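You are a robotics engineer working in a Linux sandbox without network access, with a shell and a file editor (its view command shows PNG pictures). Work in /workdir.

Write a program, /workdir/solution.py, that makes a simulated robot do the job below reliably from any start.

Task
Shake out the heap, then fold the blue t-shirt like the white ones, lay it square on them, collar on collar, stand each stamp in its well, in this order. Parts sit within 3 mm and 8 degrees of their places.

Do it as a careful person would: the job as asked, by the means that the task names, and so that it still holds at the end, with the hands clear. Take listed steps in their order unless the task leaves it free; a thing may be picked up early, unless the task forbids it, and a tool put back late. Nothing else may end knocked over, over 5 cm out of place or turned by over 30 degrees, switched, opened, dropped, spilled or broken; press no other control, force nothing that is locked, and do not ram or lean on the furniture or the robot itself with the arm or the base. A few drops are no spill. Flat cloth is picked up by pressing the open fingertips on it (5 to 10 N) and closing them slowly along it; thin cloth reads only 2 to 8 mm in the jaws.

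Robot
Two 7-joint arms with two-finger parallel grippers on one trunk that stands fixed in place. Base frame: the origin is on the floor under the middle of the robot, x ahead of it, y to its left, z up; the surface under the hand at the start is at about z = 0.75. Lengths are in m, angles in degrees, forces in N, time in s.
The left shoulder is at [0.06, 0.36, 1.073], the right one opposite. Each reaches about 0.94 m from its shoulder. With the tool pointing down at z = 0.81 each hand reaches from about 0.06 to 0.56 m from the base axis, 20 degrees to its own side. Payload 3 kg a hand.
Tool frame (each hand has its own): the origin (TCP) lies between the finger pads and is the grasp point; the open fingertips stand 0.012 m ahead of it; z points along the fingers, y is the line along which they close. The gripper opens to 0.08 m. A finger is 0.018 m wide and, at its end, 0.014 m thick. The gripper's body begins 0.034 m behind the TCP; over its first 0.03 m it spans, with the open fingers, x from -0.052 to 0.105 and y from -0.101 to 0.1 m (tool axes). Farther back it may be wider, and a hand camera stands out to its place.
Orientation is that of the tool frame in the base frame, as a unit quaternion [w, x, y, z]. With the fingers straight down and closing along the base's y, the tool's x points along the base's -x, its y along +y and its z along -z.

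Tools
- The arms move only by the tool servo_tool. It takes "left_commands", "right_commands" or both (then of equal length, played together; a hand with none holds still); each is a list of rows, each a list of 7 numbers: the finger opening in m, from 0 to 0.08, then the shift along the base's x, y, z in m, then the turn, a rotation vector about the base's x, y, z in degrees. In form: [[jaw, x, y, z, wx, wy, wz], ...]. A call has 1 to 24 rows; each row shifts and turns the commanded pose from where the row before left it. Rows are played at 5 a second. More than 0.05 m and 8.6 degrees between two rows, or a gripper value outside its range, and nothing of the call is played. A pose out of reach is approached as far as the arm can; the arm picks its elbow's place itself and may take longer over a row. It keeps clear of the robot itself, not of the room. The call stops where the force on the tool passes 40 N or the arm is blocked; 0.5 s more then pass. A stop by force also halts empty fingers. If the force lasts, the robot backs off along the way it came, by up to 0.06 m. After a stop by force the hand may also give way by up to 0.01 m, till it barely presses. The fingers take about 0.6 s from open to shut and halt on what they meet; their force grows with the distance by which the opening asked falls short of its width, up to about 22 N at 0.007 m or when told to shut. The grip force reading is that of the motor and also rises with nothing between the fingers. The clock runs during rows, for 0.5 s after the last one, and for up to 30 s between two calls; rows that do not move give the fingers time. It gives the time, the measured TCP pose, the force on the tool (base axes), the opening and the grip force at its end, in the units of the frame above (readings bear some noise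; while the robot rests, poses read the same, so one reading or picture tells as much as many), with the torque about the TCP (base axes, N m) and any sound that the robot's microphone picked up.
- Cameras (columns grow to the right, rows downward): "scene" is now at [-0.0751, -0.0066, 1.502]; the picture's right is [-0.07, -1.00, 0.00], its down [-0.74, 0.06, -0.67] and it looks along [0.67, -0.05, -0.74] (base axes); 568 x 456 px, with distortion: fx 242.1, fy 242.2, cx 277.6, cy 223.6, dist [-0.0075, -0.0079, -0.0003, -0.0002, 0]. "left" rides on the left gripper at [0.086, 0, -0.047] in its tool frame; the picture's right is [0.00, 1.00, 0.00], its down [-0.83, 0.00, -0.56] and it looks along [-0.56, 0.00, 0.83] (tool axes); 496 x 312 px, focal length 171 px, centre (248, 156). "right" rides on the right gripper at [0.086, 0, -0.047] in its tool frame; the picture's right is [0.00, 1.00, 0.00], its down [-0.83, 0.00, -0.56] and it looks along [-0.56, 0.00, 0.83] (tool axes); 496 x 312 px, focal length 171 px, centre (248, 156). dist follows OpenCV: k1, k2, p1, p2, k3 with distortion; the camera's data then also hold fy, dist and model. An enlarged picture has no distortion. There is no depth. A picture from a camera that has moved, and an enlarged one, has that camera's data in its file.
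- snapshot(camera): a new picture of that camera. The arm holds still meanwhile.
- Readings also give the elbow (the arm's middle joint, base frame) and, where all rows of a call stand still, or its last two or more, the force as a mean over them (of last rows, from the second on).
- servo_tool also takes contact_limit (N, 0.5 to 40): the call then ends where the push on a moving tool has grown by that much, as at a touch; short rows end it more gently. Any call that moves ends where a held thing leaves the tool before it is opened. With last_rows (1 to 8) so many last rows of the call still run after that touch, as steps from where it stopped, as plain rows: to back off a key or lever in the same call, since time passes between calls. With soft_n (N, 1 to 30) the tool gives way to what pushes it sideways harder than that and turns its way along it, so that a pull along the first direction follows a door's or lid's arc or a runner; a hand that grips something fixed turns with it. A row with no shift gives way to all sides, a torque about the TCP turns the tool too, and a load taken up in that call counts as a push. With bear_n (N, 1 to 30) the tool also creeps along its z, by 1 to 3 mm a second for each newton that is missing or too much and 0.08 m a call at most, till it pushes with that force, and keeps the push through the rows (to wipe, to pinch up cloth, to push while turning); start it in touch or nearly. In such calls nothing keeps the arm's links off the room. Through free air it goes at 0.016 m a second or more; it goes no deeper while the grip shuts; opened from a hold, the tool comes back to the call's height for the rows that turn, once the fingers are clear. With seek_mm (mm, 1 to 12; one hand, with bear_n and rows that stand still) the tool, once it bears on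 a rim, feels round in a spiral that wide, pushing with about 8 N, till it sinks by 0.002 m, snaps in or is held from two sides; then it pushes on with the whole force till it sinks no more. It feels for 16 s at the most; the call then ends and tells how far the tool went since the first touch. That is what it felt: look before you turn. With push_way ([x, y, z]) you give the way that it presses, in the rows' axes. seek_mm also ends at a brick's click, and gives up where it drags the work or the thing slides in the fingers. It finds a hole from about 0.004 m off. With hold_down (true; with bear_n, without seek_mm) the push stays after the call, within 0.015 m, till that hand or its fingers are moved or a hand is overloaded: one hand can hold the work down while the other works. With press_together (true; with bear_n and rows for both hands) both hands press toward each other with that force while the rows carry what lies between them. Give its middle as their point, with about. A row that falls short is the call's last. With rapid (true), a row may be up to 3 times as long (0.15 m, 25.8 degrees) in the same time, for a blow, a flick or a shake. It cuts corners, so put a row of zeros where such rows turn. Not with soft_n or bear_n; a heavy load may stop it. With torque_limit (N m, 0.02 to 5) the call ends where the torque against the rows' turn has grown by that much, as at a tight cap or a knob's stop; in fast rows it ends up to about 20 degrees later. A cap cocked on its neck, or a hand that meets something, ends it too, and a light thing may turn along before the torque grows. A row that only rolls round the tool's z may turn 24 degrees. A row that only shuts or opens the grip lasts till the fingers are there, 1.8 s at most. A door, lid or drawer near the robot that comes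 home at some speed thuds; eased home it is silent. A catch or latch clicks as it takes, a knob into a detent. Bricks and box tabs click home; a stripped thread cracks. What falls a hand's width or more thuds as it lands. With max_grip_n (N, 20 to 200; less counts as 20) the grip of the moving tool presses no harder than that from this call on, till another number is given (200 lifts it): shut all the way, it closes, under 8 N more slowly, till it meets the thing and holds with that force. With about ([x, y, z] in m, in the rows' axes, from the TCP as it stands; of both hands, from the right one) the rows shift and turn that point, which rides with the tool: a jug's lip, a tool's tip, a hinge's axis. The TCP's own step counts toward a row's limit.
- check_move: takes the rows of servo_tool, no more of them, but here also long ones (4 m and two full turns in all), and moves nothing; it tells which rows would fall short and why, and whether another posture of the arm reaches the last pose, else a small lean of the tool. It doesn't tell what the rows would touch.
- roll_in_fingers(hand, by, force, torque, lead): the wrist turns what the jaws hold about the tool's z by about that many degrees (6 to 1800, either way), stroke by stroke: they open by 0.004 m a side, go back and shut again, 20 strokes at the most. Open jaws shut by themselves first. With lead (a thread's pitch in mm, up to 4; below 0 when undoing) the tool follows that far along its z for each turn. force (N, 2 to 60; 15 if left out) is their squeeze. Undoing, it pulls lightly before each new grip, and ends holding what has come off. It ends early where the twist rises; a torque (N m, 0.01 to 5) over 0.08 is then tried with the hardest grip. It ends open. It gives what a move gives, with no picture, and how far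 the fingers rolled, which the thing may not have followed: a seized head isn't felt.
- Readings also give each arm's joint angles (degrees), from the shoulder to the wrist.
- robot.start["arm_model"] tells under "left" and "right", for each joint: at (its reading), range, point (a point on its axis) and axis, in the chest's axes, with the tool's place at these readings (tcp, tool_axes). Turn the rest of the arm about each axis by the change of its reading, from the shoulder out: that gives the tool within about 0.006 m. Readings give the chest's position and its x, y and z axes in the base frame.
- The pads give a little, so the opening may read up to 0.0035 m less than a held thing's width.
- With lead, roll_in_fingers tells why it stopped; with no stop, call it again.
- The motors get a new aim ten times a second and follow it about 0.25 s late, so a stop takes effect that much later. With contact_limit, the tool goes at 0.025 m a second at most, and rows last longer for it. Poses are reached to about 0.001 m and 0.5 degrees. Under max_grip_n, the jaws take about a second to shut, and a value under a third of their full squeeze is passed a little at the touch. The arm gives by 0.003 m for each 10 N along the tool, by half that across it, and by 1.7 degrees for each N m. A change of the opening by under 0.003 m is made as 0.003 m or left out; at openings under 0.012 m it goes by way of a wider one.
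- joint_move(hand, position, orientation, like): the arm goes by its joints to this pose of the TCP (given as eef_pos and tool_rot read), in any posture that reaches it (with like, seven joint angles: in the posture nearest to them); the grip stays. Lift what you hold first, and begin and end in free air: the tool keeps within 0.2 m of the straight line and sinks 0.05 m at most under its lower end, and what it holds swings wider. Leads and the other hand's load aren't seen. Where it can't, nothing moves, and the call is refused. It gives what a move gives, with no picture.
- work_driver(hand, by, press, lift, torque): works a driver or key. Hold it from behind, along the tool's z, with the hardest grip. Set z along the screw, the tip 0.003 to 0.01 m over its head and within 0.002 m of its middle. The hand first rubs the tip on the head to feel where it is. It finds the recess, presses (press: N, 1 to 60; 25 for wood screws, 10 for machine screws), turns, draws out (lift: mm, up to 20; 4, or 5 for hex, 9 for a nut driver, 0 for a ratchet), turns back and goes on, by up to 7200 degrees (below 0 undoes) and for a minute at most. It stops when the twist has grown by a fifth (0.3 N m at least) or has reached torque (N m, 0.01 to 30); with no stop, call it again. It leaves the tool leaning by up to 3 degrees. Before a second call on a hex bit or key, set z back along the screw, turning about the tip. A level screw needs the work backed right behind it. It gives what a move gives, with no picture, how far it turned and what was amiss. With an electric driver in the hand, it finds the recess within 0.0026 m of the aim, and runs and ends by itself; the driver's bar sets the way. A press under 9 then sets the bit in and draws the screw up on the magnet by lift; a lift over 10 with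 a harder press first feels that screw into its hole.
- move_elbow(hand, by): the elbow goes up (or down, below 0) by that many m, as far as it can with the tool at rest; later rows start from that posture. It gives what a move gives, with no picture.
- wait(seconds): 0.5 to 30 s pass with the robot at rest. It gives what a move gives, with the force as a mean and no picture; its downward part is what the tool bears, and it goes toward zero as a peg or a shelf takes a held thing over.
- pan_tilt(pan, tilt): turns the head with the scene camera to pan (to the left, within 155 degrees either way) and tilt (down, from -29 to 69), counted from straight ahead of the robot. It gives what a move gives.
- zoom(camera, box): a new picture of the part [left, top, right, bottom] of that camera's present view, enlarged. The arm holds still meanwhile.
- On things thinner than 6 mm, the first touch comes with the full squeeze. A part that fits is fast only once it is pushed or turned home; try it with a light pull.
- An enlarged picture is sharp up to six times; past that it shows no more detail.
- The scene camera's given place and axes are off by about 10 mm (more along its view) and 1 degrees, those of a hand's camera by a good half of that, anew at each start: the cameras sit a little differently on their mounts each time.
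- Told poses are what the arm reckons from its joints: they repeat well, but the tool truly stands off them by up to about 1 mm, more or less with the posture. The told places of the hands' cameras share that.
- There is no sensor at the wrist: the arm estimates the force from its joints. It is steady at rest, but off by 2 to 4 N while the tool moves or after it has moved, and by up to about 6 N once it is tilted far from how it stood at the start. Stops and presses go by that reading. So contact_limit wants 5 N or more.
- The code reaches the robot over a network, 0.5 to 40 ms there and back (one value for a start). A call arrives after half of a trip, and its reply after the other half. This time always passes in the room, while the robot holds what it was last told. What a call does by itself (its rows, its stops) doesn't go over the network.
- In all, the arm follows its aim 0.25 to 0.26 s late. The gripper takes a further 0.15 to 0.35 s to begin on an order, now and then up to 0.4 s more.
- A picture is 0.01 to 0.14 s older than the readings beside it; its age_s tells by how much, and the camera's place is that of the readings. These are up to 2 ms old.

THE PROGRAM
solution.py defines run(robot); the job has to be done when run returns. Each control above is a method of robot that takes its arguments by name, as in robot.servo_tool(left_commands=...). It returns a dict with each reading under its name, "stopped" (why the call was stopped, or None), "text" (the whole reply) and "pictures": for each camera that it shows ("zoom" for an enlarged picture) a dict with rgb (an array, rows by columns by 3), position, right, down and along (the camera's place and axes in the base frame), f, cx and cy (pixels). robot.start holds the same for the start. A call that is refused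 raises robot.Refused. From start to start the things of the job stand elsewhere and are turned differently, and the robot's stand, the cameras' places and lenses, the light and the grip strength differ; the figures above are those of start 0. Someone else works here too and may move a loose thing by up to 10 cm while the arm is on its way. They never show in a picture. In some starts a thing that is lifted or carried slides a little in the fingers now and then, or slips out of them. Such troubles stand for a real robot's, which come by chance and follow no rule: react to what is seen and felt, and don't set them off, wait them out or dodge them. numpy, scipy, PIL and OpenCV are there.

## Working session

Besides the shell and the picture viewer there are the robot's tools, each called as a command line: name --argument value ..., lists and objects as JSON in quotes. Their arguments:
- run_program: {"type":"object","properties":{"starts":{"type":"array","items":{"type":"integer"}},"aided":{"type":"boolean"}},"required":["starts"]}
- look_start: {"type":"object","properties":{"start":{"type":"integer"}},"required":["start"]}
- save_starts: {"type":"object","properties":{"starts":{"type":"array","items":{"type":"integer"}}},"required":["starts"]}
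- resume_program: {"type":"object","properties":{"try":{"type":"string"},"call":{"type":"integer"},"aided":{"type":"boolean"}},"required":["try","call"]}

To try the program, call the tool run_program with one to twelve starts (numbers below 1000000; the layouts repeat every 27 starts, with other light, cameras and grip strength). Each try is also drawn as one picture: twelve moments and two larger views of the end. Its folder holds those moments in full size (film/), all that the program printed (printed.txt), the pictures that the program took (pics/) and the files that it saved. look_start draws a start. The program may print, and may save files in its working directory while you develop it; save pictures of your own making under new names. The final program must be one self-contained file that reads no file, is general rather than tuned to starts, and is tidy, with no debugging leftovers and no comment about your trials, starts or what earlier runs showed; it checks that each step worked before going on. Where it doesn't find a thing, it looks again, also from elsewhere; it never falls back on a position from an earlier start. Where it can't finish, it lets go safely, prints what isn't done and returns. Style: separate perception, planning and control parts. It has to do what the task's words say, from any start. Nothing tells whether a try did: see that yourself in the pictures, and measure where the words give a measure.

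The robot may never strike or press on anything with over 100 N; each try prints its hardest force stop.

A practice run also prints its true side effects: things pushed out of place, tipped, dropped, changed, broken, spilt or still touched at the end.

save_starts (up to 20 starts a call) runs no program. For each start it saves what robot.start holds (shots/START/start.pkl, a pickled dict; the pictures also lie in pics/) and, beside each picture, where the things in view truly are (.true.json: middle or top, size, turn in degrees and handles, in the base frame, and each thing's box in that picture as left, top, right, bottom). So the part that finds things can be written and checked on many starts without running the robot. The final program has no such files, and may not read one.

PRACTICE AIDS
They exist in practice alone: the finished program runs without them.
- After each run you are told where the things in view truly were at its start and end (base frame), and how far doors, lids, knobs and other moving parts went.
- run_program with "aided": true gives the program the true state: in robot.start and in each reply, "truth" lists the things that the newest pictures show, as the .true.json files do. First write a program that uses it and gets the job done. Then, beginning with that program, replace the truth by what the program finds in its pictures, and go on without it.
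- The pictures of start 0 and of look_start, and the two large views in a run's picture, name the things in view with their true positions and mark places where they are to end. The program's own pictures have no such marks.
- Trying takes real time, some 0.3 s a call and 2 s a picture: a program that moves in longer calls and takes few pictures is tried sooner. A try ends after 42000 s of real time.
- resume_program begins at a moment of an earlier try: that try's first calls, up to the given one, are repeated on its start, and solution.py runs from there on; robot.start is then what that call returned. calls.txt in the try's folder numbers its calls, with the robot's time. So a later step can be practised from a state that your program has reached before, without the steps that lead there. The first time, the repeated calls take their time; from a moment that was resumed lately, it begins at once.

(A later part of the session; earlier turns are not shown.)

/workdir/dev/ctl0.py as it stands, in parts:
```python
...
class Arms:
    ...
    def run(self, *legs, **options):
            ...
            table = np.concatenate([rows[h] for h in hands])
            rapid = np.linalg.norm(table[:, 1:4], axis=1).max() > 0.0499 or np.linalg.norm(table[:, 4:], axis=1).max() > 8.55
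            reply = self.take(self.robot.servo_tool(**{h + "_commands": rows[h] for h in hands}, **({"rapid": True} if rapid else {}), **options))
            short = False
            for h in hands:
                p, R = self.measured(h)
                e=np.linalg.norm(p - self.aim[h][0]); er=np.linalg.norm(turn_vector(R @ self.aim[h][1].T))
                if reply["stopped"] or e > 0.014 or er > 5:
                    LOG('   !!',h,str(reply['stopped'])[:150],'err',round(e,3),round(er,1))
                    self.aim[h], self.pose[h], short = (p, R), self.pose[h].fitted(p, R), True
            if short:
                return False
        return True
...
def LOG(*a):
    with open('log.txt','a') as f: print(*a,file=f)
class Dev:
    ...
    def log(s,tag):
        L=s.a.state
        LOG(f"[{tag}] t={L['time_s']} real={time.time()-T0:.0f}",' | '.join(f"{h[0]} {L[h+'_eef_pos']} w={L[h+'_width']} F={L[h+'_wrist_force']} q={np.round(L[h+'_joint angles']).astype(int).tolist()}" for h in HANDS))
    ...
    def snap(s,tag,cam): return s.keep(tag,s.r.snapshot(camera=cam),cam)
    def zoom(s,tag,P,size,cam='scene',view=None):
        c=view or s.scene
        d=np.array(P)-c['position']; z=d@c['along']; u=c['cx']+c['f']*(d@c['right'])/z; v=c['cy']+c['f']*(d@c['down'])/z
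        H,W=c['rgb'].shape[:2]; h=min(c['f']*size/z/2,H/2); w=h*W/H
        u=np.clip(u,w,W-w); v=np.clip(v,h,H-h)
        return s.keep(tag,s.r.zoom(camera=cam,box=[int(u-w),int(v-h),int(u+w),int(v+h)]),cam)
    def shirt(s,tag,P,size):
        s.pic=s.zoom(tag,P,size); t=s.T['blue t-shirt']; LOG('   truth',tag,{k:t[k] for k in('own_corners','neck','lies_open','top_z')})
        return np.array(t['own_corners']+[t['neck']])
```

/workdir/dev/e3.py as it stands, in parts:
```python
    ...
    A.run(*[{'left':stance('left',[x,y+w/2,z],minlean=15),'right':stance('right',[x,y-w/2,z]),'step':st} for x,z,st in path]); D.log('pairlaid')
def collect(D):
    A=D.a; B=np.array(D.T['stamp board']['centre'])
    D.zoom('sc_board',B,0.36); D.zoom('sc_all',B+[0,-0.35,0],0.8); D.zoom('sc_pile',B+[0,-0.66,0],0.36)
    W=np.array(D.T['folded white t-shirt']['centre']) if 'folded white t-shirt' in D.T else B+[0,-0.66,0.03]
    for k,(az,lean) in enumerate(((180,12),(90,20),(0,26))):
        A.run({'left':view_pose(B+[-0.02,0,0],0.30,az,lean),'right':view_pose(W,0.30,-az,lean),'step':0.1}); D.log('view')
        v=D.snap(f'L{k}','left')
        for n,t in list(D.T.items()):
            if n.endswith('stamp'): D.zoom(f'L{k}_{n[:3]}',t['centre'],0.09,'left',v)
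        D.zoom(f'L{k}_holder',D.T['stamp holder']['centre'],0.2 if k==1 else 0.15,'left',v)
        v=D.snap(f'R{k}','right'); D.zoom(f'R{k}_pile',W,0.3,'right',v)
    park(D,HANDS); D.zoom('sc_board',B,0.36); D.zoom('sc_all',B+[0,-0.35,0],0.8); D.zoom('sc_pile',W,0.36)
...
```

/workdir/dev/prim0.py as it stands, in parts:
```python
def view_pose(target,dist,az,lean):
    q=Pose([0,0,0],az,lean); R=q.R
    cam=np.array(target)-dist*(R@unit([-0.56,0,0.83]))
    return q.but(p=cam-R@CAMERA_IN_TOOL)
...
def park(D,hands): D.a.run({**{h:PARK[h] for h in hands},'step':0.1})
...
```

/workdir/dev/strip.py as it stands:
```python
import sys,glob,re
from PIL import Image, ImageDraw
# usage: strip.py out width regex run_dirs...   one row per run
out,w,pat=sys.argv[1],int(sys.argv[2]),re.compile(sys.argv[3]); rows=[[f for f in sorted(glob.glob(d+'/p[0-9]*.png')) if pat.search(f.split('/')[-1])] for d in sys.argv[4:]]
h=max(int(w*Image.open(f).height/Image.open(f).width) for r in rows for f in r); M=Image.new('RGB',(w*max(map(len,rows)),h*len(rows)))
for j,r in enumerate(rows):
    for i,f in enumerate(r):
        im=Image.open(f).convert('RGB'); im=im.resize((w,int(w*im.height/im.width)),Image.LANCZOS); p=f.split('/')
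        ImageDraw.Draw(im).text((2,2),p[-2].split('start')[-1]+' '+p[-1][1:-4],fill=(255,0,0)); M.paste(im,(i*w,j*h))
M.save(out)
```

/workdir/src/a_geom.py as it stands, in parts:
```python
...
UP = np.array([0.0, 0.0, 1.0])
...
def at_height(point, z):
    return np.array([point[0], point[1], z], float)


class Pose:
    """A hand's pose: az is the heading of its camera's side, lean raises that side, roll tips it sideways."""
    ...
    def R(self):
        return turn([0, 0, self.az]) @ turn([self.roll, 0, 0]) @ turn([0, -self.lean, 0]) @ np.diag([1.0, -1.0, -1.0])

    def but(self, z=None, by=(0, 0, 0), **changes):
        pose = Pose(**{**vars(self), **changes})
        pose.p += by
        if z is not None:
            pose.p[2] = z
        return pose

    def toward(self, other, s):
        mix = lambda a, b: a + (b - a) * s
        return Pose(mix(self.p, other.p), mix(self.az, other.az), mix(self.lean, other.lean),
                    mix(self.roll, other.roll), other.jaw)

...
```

View /workdir/v/a.png

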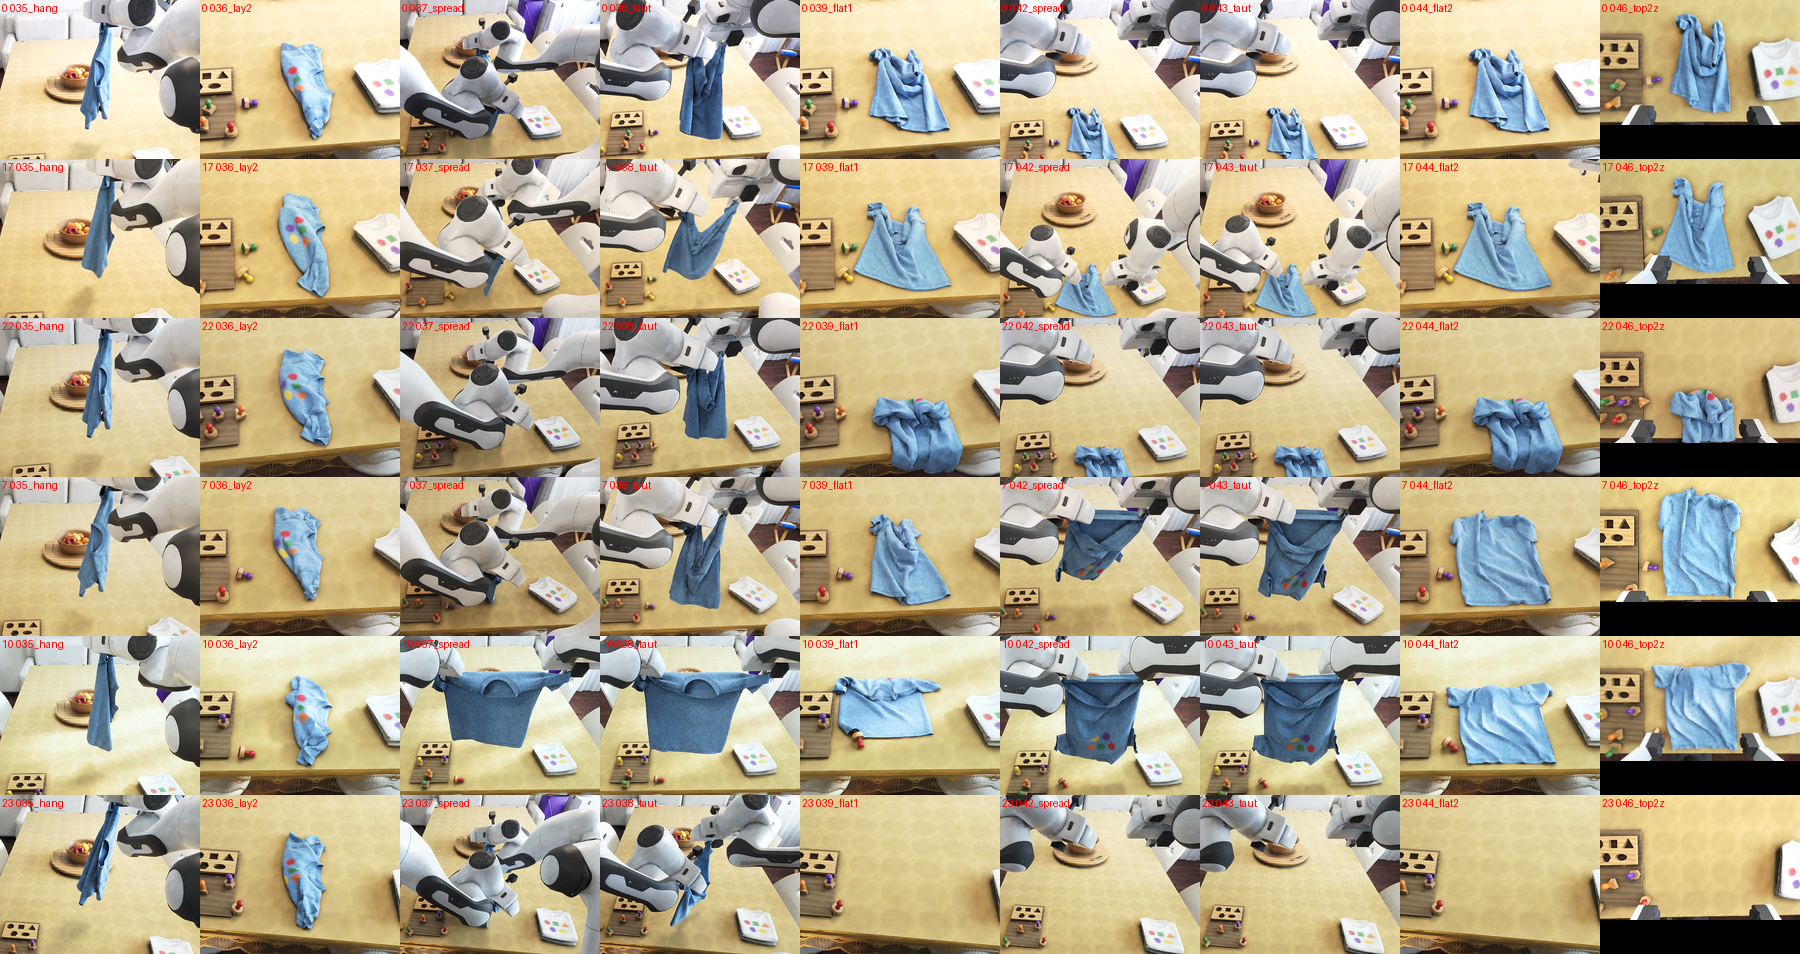

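View /workdir/v/b.png

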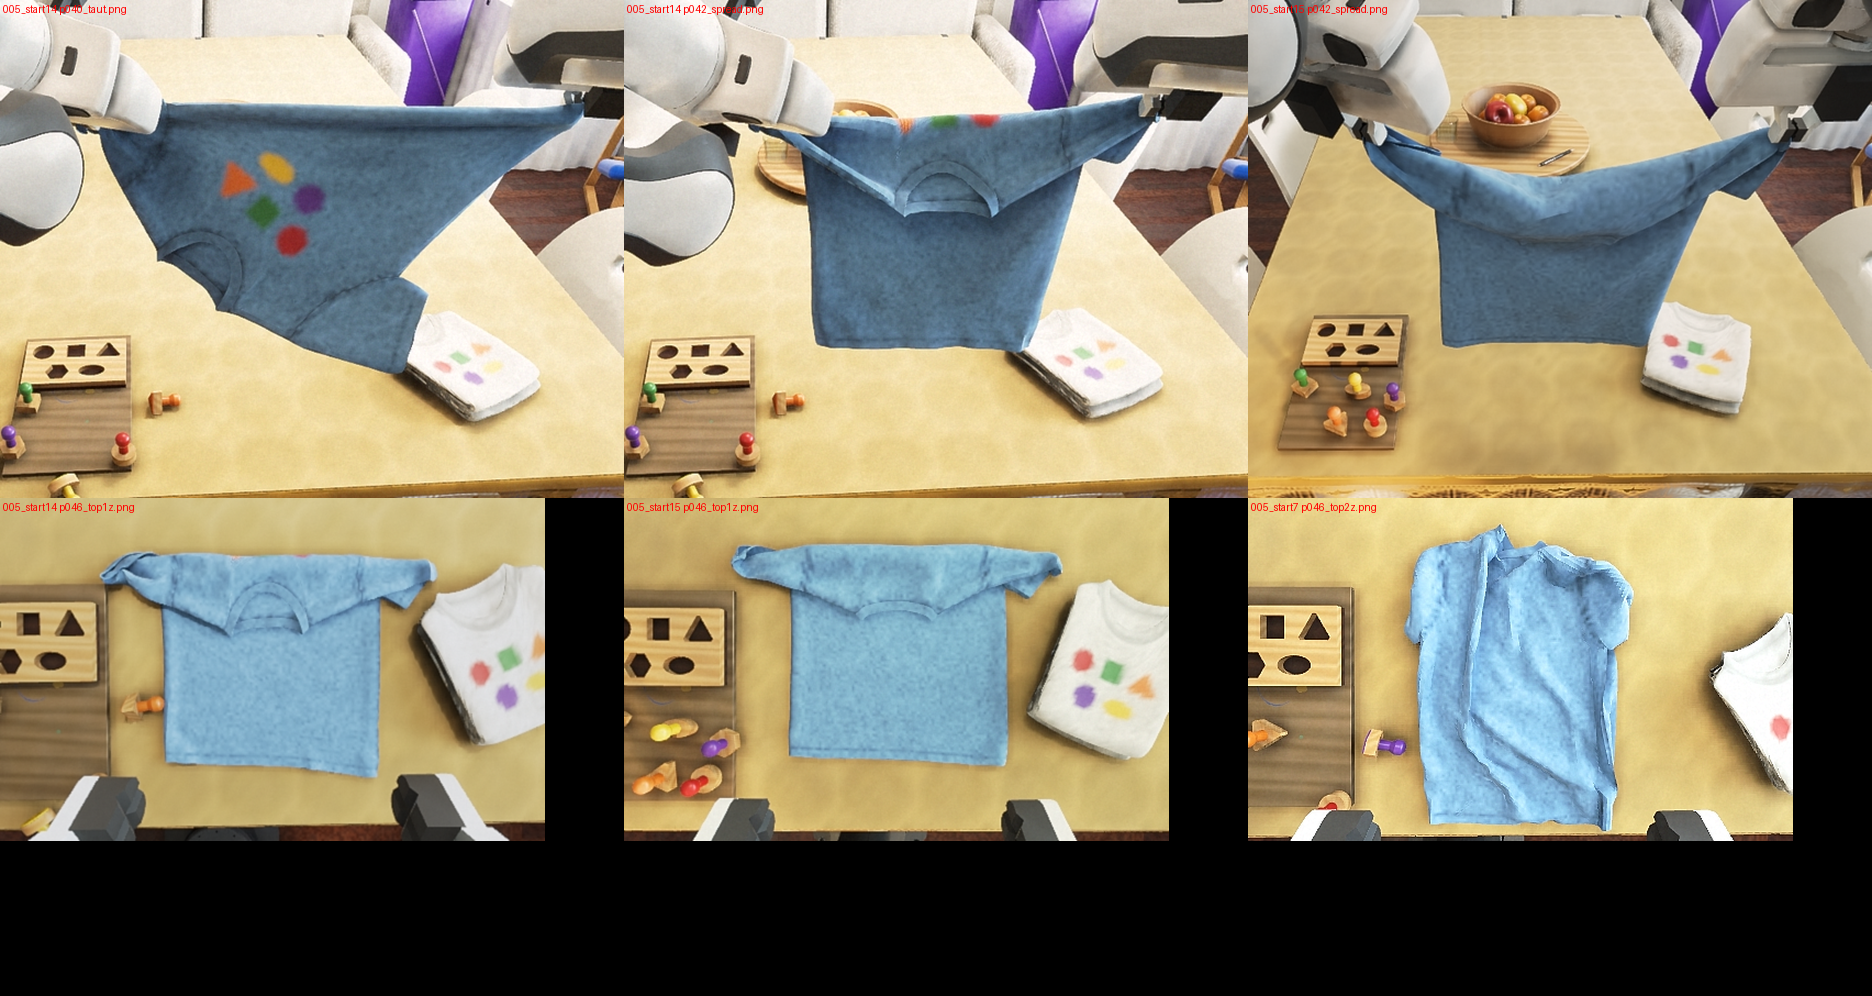

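```bash
cd /workdir
tail -12 runs/005_start15/calls.txt; tail -4 runs/005_start15/log.txt | cut -c1-260
python3 - <<'E'
s=open('/workdir/dev/e3.py').read()
open('/workdir/dev/prim0.py','w').write(s[:s.index('def collect(D)')])
s=open('/workdir/dev/ctl0.py').read()
s=s.replace("""LOG('   !!',h,reply['stopped'],'err',round(e,3),round(er,1),[l for l in reply['text'].split('\\n') if not l.startswith(('left','right','chest','head','time'))])""","""LOG('   !!',h,str(reply['stopped'])[:150],'err',round(e,3),round(er,1))""")
open('/workdir/dev/ctl0.py','w').write(s)
E
cat > dev/e4.py <<'E'
def run(robot):
    D=Dev(robot); A=D.a; D.log('resumed'); H='right'
    C=np.array([0.6,-0.11,0.76])
    K=D.shirt('s',C,0.55)
    def top(tag):
        A.run({'right':view_pose(C+[0.02,0,0],0.42,0,34),'step':0.1}); v=D.snap(tag,'right'); D.zoom(tag+'z',C+[0.02,0,0],0.46,'right',v)
    def test(tag,p,az,jaw,press,slow=0,roll=0,shift=(0,0),lift=(0,0,0.05),bear=None):
        q=Pose(at_height(p,0.762-press+np.sin(np.radians(abs(roll)))*(jaw/2+0.01)),az,0,roll,jaw)
        A.run({H:q.but(z=0.88),'step':0.1})
        A.run({H:q.but(by=(0,0,0.02))},{H:q,'step':0.011}); D.log(tag+' down')
        n=max(slow,1); e=Pose(at_height(np.array(p)+shift,0.762-press),az,0,roll,0)
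        close=[{H:q.toward(e,(i+1)/n).but(jaw=0 if i==n-1 else jaw-(jaw-0.008)*(i+1)/n)} for i in range(n)]
        up={H:e.but(by=lift),'step':0.03}
        if bear: A.run(*close,bear_n=bear); D.log('bear'); A.run(up)
        else: A.run(*close,up)
        D.log(tag+' up'); D.shirt(tag,at_height(p,0.78),0.17)
        A.run({H:e.but(by=(-0.008,0,0.008))},{H:e.but(by=(-0.008,0,0.008),jaw=0.04)},{H:e.but(z=0.88,jaw=0.04)})
        return D.shirt(tag+'_after',at_height(p,0.76),0.3)
    def hem(K,s,inn):
        a,b=sorted(K[:2,:2],key=lambda p:-p[1]); return a+(b-a)*s+[inn,0]
    K=test('along_slow',hem(K,0.8,0.012),-180,0.04,0.001,slow=5)
    K=test('across',hem(K,0.2,0.012),-90,0.05,0.002)
    K=test('scoop',hem(K,0.8,0.006),-90,0.04,0.001,slow=3,roll=5 if Pose([0,0,0],-90,0,5).R[:,1]@[0,0,1]*Pose([0,0,0],-90,0,5).R[0,1]>0 else -5,shift=(0.018,0))
    K=test('along_hard',hem(K,0.5,0.012),-180,0.06,0.005)
    K=test('across_in',hem(K,0.25,0.04),-90,0.05,0.001,slow=4,bear=8)
    n=K[4,:2]; q=Pose(at_height(n+[0.018,0],0.767),-10,15,0,0.03)
    A.run({H:q.but(z=0.88),'step':0.1}); A.run({H:q.but(by=(0,0,0.02))},{H:q,'step':0.011}); D.log('neck down')
    q=q.but(jaw=0); A.run({H:q},{H:q.but(by=(0.055,0,0.055)),'step':0.03}); D.log('neck up'); D.shirt('neckup',q.p,0.4)
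    e=q.but(by=(0.135,0,0.005),lean=25); A.run({H:e,'step':0.03},{H:e.but(jaw=0.03)},{H:e.but(jaw=0.03,z=0.9)})
    top('top'); park(D,['right']); D.shirt('end',C,0.55); D.log('end')
    r=robot.check_move(right_commands=[[0.04,0.3,0,0,0,0,0],[0.04,0.4,0,-0.2,0,0,0]]); LOG(r)
E
cat src/a_geom.py dev/ctl0.py dev/ids.py dev/prim0.py dev/e4.py > solution.py; python3 dev/mock.py 15 2>&1 | tail -1
```

```text
69 90.8 s zoom
70 92.9 s servo_tool
71 95.3 s servo_tool
72 95.3 s zoom
73 98.8 s servo_tool
74 100.7 s servo_tool
75 102.4 s servo_tool
76 102.4 s zoom
77 104.7 s servo_tool
78 104.7 s snapshot
79 104.7 s zoom
80 106.2 s servo_tool
   truth taut {'own_corners': [[0.413, 0.045, 0.927], [0.389, -0.251, 0.928], [0.428, -0.335, 1.243], [0.427, 0.13, 1.24]], 'neck': [0.416, -0.111, 1.152], 'lies_open': 0.19, 'top_z': 1.257}
[pairlaid] t=98.8 real=3524 l [0.7048, 0.1272, 0.7996] w=0.003 F=[-1.3, 0.9, 0.4] q=[34, 42, -14, 106, 22, 18, -190] | r [0.7034, -0.3368, 0.7997] w=0.0032 F=[-0.7, -0.2, 0.3] q=[26, 40, -22, 112, 32, 22, -196]
[released] t=100.7 real=3587 l [0.7049, 0.1271, 0.93] w=0.04 F=[-0.8, 0.4, 0.4] q=[40, 28, -21, 108, 16, 30, -185] | r [0.7044, -0.3363, 0.93] w=0.0403 F=[0.8, -1.1, 1.1] q=[34, 25, -32, 114, 21, 34, -188]
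   truth flat1 {'own_corners': [[0.437, 0.052, 0.752], [0.426, -0.269, 0.757], [0.706, -0.343, 0.773], [0.712, 0.123, 0.776]], 'neck': [0.653, -0.109, 0.756], 'lies_open': 0.75, 'top_z': 0.776}
AttributeError: 'Mock' object has no attribute 'check_move'
```

resume_program --try "005_start15" --call 80 --aided true

```text
start 15: the program ran to its end; ended at 176 s after 44 calls; force stops 3, the hardest at 58 N; side effects: none; picture: runs/006_start15/film.png
truly, at the start (base frame, m): blue t-shirt middle [0.547, -0.12, 0.782], its own corners (two of the hem, then the upper outer ends) [[0.462, -0.135, 0.752], [0.538, -0.115, 0.751], [0.595, -0.218, 0.751], [0.49, -0.046, 0.751]], the middle of its top edge [0.636, -0.147, 0.752], 20% lying open; stamp holder middle [0.596, 0.226, 0.768], turned -90.0 degrees; round stamp middle [0.408, 0.164, 0.784], turned -90.0 degrees; square stamp middle [0.492, 0.298, 0.784], turned 147.0 degrees; triangular stamp middle [0.415, 0.224, 0.784], turned -115.0 degrees; hexagonal stamp middle [0.46, 0.137, 0.784], turned -173.0 degrees; oval stamp middle [0.481, 0.203, 0.784], turned -92.0 degrees; stamp board middle [0.526, 0.226, 0.754], turned -90.0 degrees; folded white t-shirt middle [0.571, -0.413, 0.781], turned -112.0 degrees; folded white t-shirt middle [0.565, -0.416, 0.76], turned -115.0 degrees
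truly, at the end (base frame, m): blue t-shirt middle [0.608, -0.112, 0.756], its own corners (two of the hem, then the upper outer ends) [[0.384, 0.014, 0.752], [0.406, -0.25, 0.752], [0.68, -0.327, 0.766], [0.711, 0.105, 0.767]], the middle of its top edge [0.735, -0.11, 0.766], 74% lying open; stamp holder middle [0.596, 0.226, 0.768], turned -90.0 degrees; round stamp middle [0.408, 0.164, 0.784], turned -90.0 degrees; square stamp middle [0.492, 0.298, 0.784], turned 147.0 degrees; triangular stamp middle [0.415, 0.224, 0.784], turned -115.0 degrees; hexagonal stamp middle [0.46, 0.137, 0.784], turned -173.0 degrees; oval stamp middle [0.481, 0.203, 0.784], turned -92.0 degrees; stamp board middle [0.526, 0.226, 0.754], turned -90.0 degrees; folded white t-shirt middle [0.571, -0.413, 0.781], turned -112.0 degrees; folded white t-shirt middle [0.565, -0.416, 0.76], turned -115.0 degrees
```

```bash
ls /workdir/runs | tail -2
```

```text
005_start9
006_start15
```

```bash
cd /workdir && ls runs/006_start15 && cat runs/006_start15/log.txt
```

```text
calls.txt
film
film.png
log.txt
p001_s.pkl
p001_s.png
p002_along_slow.pkl
p002_along_slow.png
p003_along_slow_after.pkl
p003_along_slow_after.png
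p004_across.pkl
p004_across.png
p005_across_after.pkl
p005_across_after.png
p006_scoop.pkl
p006_scoop.png
p007_scoop_after.pkl
p007_scoop_after.png
p008_along_hard.pkl
p008_along_hard.png
p009_along_hard_after.pkl
p009_along_hard_after.png
p010_across_in.pkl
p010_across_in.png
p011_across_in_after.pkl
p011_across_in_after.png
p012_neckup.pkl
p012_neckup.png
p013_top.pkl
p013_top.png
p014_topz.pkl
p014_topz.png
p015_end.pkl
p015_end.png
pics
printed.txt
solution.py
[resumed] t=106.2 real=1601 l [0.42, 0.3611, 1.0797] w=0.08 F=[-2.1, 0.9, 2.8] q=[28, -45, -26, 156, -23, 58, -162] | r [0.399, -0.5815, 1.0805] w=0.08 F=[-0.4, 0.8, 2.7] q=[12, -41, -41, 149, -33, 58, -153]
   truth s {'own_corners': [[0.437, 0.052, 0.752], [0.426, -0.269, 0.757], [0.706, -0.343, 0.773], [0.712, 0.123, 0.776]], 'neck': [0.653, -0.109, 0.756], 'lies_open': 0.75, 'top_z': 0.776}
   !! right stopped in row 5 (right hand): the force on the tool passed its limit at 51 N (the readings are from after the stop); the commanded pose is now the me err 0.005 0.8
[along_slow down] t=110.7 real=1635 l [0.4202, 0.3607, 1.0798] w=0.08 F=[-1.3, 1.5, 1.4] q=[28, -45, -26, 156, -23, 58, -162] | r [0.4413, -0.2056, 0.7653] w=0.04 F=[-1.4, -0.3, 5.5] q=[17, 20, 4, 152, -4, 8, 25]
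[along_slow up] t=119.0 real=1909 l [0.42, 0.3606, 1.0798] w=0.08 F=[0.1, 1.9, 2.0] q=[28, -45, -26, 156, -23, 58, -162] | r [0.44, -0.2031, 0.81] w=0.0053 F=[0.2, -0.7, 0.4] q=[17, 12, 5, 154, -3, 15, 24]
   truth along_slow {'own_corners': [[0.42, 0.03, 0.754], [0.422, -0.224, 0.761], [0.696, -0.343, 0.772], [0.697, 0.119, 0.773]], 'neck': [0.648, -0.116, 0.756], 'lies_open': 0.67, 'top_z': 0.809}
   truth along_slow_after {'own_corners': [[0.42, 0.033, 0.752], [0.423, -0.245, 0.752], [0.692, -0.344, 0.773], [0.696, 0.118, 0.773]], 'neck': [0.646, -0.117, 0.756], 'lies_open': 0.69, 'top_z': 0.776}
[across down] t=128.8 real=2048 l [0.4196, 0.3605, 1.0797] w=0.08 F=[-0.4, 0.7, 0.6] q=[28, -45, -26, 156, -23, 58, -162] | r [0.4335, -0.0199, 0.7638] w=0.05 F=[-3.7, -2.0, 13.0] q=[28, 29, 11, 134, -19, 18, -34]
[across up] t=130.9 real=2084 l [0.42, 0.3605, 1.0796] w=0.08 F=[0.9, 1.1, 0.9] q=[28, -45, -26, 156, -23, 58, -162] | r [0.4322, -0.0206, 0.809] w=0.0035 F=[-0.8, -0.9, 0.5] q=[25, 22, 16, 136, -15, 24, -37]
   truth across {'own_corners': [[0.41, 0.01, 0.798], [0.42, -0.246, 0.752], [0.696, -0.339, 0.774], [0.671, 0.123, 0.772]], 'neck': [0.628, -0.114, 0.756], 'lies_open': 0.66, 'top_z': 0.816}
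   truth across_after {'own_corners': [[0.398, 0.016, 0.752], [0.42, -0.246, 0.752], [0.697, -0.338, 0.774], [0.67, 0.123, 0.772]], 'neck': [0.628, -0.114, 0.756], 'lies_open': 0.67, 'top_z': 0.775}
[scoop down] t=135.8 real=2129 l [0.4199, 0.3606, 1.0797] w=0.08 F=[-0.9, 2.0, 1.7] q=[28, -45, -26, 156, -23, 57, -162] | r [0.4216, -0.1919, 0.765] w=0.0403 F=[-0.7, -1.8, 10.4] q=[22, 20, -2, 154, -31, 1, -40]
   !! right stopped in row 3 (right hand): the force on the tool passed its limit at 51 N (the readings are from after the stop); the commanded pose is now the me err 0.05 0.9
[scoop up] t=136.8 real=2146 l [0.4202, 0.361, 1.0795] w=0.08 F=[2.1, 1.1, -0.1] q=[28, -45, -26, 156, -23, 58, -162] | r [0.4214, -0.1909, 0.7649] w=0.008 F=[1.6, 0.3, 0.6] q=[20, 20, -1, 154, -30, 2, -41]
   truth scoop {'own_corners': [[0.398, 0.017, 0.752], [0.407, -0.248, 0.752], [0.69, -0.34, 0.773], [0.67, 0.123, 0.773]], 'neck': [0.626, -0.114, 0.756], 'lies_open': 0.69, 'top_z': 0.775}
   truth scoop_after {'own_corners': [[0.398, 0.017, 0.752], [0.412, -0.251, 0.752], [0.69, -0.34, 0.773], [0.67, 0.123, 0.773]], 'neck': [0.626, -0.114, 0.756], 'lies_open': 0.69, 'top_z': 0.775}
   !! right stopped in row 5 (right hand): the force on the tool passed its limit at 58 N (the readings are from after the stop); the commanded pose is now the me err 0.008 0.4
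[along_hard down] t=142.6 real=2191 l [0.4201, 0.3606, 1.0796] w=0.08 F=[-1.3, 0.8, 2.1] q=[28, -45, -26, 156, -23, 58, -162] | r [0.4182, -0.1178, 0.7652] w=0.06 F=[-0.8, -1.5, 4.3] q=[18, 23, 12, 147, -22, 12, 50]
[along_hard up] t=144.5 real=2207 l [0.4199, 0.3606, 1.0797] w=0.08 F=[-0.3, 0.6, 0.5] q=[28, -45, -26, 156, -23, 58, -162] | r [0.417, -0.1175, 0.806] w=0.0 F=[-1.0, 0.3, 0.6] q=[13, 15, 18, 149, -15, 17, 45]
   truth along_hard {'own_corners': [[0.397, 0.017, 0.752], [0.412, -0.252, 0.752], [0.69, -0.34, 0.773], [0.67, 0.123, 0.773]], 'neck': [0.626, -0.114, 0.756], 'lies_open': 0.7, 'top_z': 0.775}
   truth along_hard_after {'own_corners': [[0.397, 0.018, 0.752], [0.412, -0.253, 0.752], [0.69, -0.34, 0.773], [0.67, 0.123, 0.773]], 'neck': [0.626, -0.114, 0.756], 'lies_open': 0.7, 'top_z': 0.775}
[across_in down] t=149.8 real=2241 l [0.4198, 0.3605, 1.0797] w=0.08 F=[0.2, 0.2, 0.3] q=[28, -45, -26, 156, -23, 58, -162] | r [0.4412, -0.0498, 0.7648] w=0.05 F=[-1.7, -2.6, 8.2] q=[16, 29, 19, 135, -28, 19, -30]
[bear] t=151.9 real=2319 l [0.4199, 0.3606, 1.0797] w=0.08 F=[0.3, 0.3, 0.3] q=[28, -45, -26, 156, -23, 58, -162] | r [0.4415, -0.0497, 0.7649] w=0.0043 F=[0.9, -0.6, 5.5] q=[17, 29, 18, 136, -29, 19, -30]
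[across_in up] t=152.8 real=2371 l [0.42, 0.3606, 1.0797] w=0.08 F=[0.5, 1.4, 0.4] q=[28, -45, -26, 156, -23, 58, -162] | r [0.4407, -0.0502, 0.8126] w=0.0043 F=[0.0, 0.2, -0.2] q=[12, 22, 24, 138, -22, 24, -35]
   truth across_in {'own_corners': [[0.39, -0.005, 0.772], [0.406, -0.25, 0.752], [0.693, -0.333, 0.773], [0.64, 0.125, 0.772]], 'neck': [0.601, -0.113, 0.756], 'lies_open': 0.64, 'top_z': 0.821}
   truth across_in_after {'own_corners': [[0.374, -0.001, 0.752], [0.406, -0.25, 0.752], [0.693, -0.333, 0.773], [0.64, 0.125, 0.772]], 'neck': [0.601, -0.113, 0.756], 'lies_open': 0.66, 'top_z': 0.783}
[neck down] t=159.5 real=2538 l [0.4199, 0.3606, 1.0797] w=0.08 F=[-1.2, 0.5, 1.6] q=[28, -45, -26, 156, -23, 58, -162] | r [0.6192, -0.1131, 0.769] w=0.0302 F=[-0.6, -0.9, 0.9] q=[4, 40, 18, 115, -56, 22, -101]
[neck up] t=165.6 real=2955 l [0.42, 0.3605, 1.0797] w=0.08 F=[-1.2, 0.6, 1.6] q=[28, -45, -26, 156, -23, 58, -162] | r [0.6742, -0.1138, 0.824] w=0.0025 F=[-1.3, -0.9, -0.4] q=[-1, 39, 24, 108, -47, 30, -113]
   truth neckup {'own_corners': [[0.374, -0.001, 0.752], [0.406, -0.25, 0.752], [0.689, -0.331, 0.771], [0.621, 0.109, 0.77]], 'neck': [0.659, -0.111, 0.818], 'lies_open': 0.67, 'top_z': 0.818}
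   truth end {'own_corners': [[0.384, 0.014, 0.752], [0.406, -0.25, 0.752], [0.68, -0.327, 0.766], [0.711, 0.105, 0.767]], 'neck': [0.735, -0.11, 0.766], 'lies_open': 0.74, 'top_z': 0.793}
[end] t=176.1 real=3169 l [0.42, 0.3601, 1.0798] w=0.08 F=[-0.8, 2.1, 0.1] q=[28, -45, -26, 156, -23, 57, -162] | r [0.3996, -0.5805, 1.0814] w=0.08 F=[-1.0, -0.4, -0.2] q=[-18, -32, -14, 150, -10, 51, -170]
{'stopped': None, 'text': 'right hand would fall short: row 2 (row 2: the arm is stretched; short by 0.267 m and 0.0 degrees; no clear posture reaches the last pose from here)', 'right hand would fall short': 'row 2 (row 2: the arm is stretched; short by 0.267 m and 0.0 degrees; no clear posture reaches the last pose from here)', 'truth': [{'name': 'blue t-shirt', 'centre': [0.608, -0.112, 0.756], 'corners': [[0.712, -0.332, 0.757], [0.711, 0.105, 0.767], [0.384, 0.014, 0.752], [0.405, -0.259, 0.758]], 'top_z': 0.793, 'own_corners': [[0.384, 0.014, 0.752], [0.406, -0.25, 0.752], [0.68, -0.327, 0.766], [0.711, 0.105, 0.767]], 'lies_open': 0.74, 'neck': [0.735, -0.11, 0.766]}, {'name': 'stamp holder', 'centre': [0.596, 0.226, 0.768], 'size': [0.172, 0.108, 0.018], 'yaw': -90.0, 'tilt': 0, 'foot_top_z': [0.759, 0.777]}, {'name': 'round stamp', 'centre': [0.408, 0.164, 0.784], 'size': [0.036, 0.036, 0.051], 'yaw': -90.0, 'tilt': 0, 'foot_top_z': [0.759, 0.81]}, {'name': 'square stamp', 'centre': [0.492, 0.298, 0.784], 'size': [0.031, 0.031, 0.051], 'yaw': 147.0, 'tilt': 0, 'foot_top_z': [0.759, 0.81]}, {'name': 'triangular stamp', 'centre': [0.415, 0.224, 0.784], 'size': [0.041, 0.036, 0.051], 'yaw': -115.0, 'tilt': 0, 'foot_top_z': [0.759, 0.81]}, {'name': 'hexagonal stamp', 'centre': [0.46, 0.137, 0.784], 'size': [0.039, 0.034, 0.051], 'yaw': -173.0, 'tilt': 0, 'foot_top_z': [0.759,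 0.81]}, {'name': 'oval stamp', 'centre': [0.481, 0.203, 0.784], 'size': [0.044, 0.026, 0.051], 'yaw': -92.0, 'tilt': 0, 'foot_top_z': [0.759, 0.81]}, {'name': 'stamp board', 'centre': [0.526, 0.226, 0.754], 'size': [0.19, 0.31, 0.009], 'yaw': -90.0, 'tilt': 0, 'foot_top_z': [0.75, 0.759]}, {'name': 'folded white t-shirt', 'centre': [0.571, -0.413, 0.781], 'size': [0.189, 0.229, 0.021], 'yaw': -112.0, 'tilt': 0, 'foot_top_z': [0.771, 0.792]}, {'name': 'folded white t-shirt', 'centre': [0.565, -0.416, 0.76], 'size': [0.189, 0.229, 0.021], 'yaw': -115.0, 'tilt': 0, 'foot_top_z': [0.748, 0.772]}], 'pictures': {}}
```

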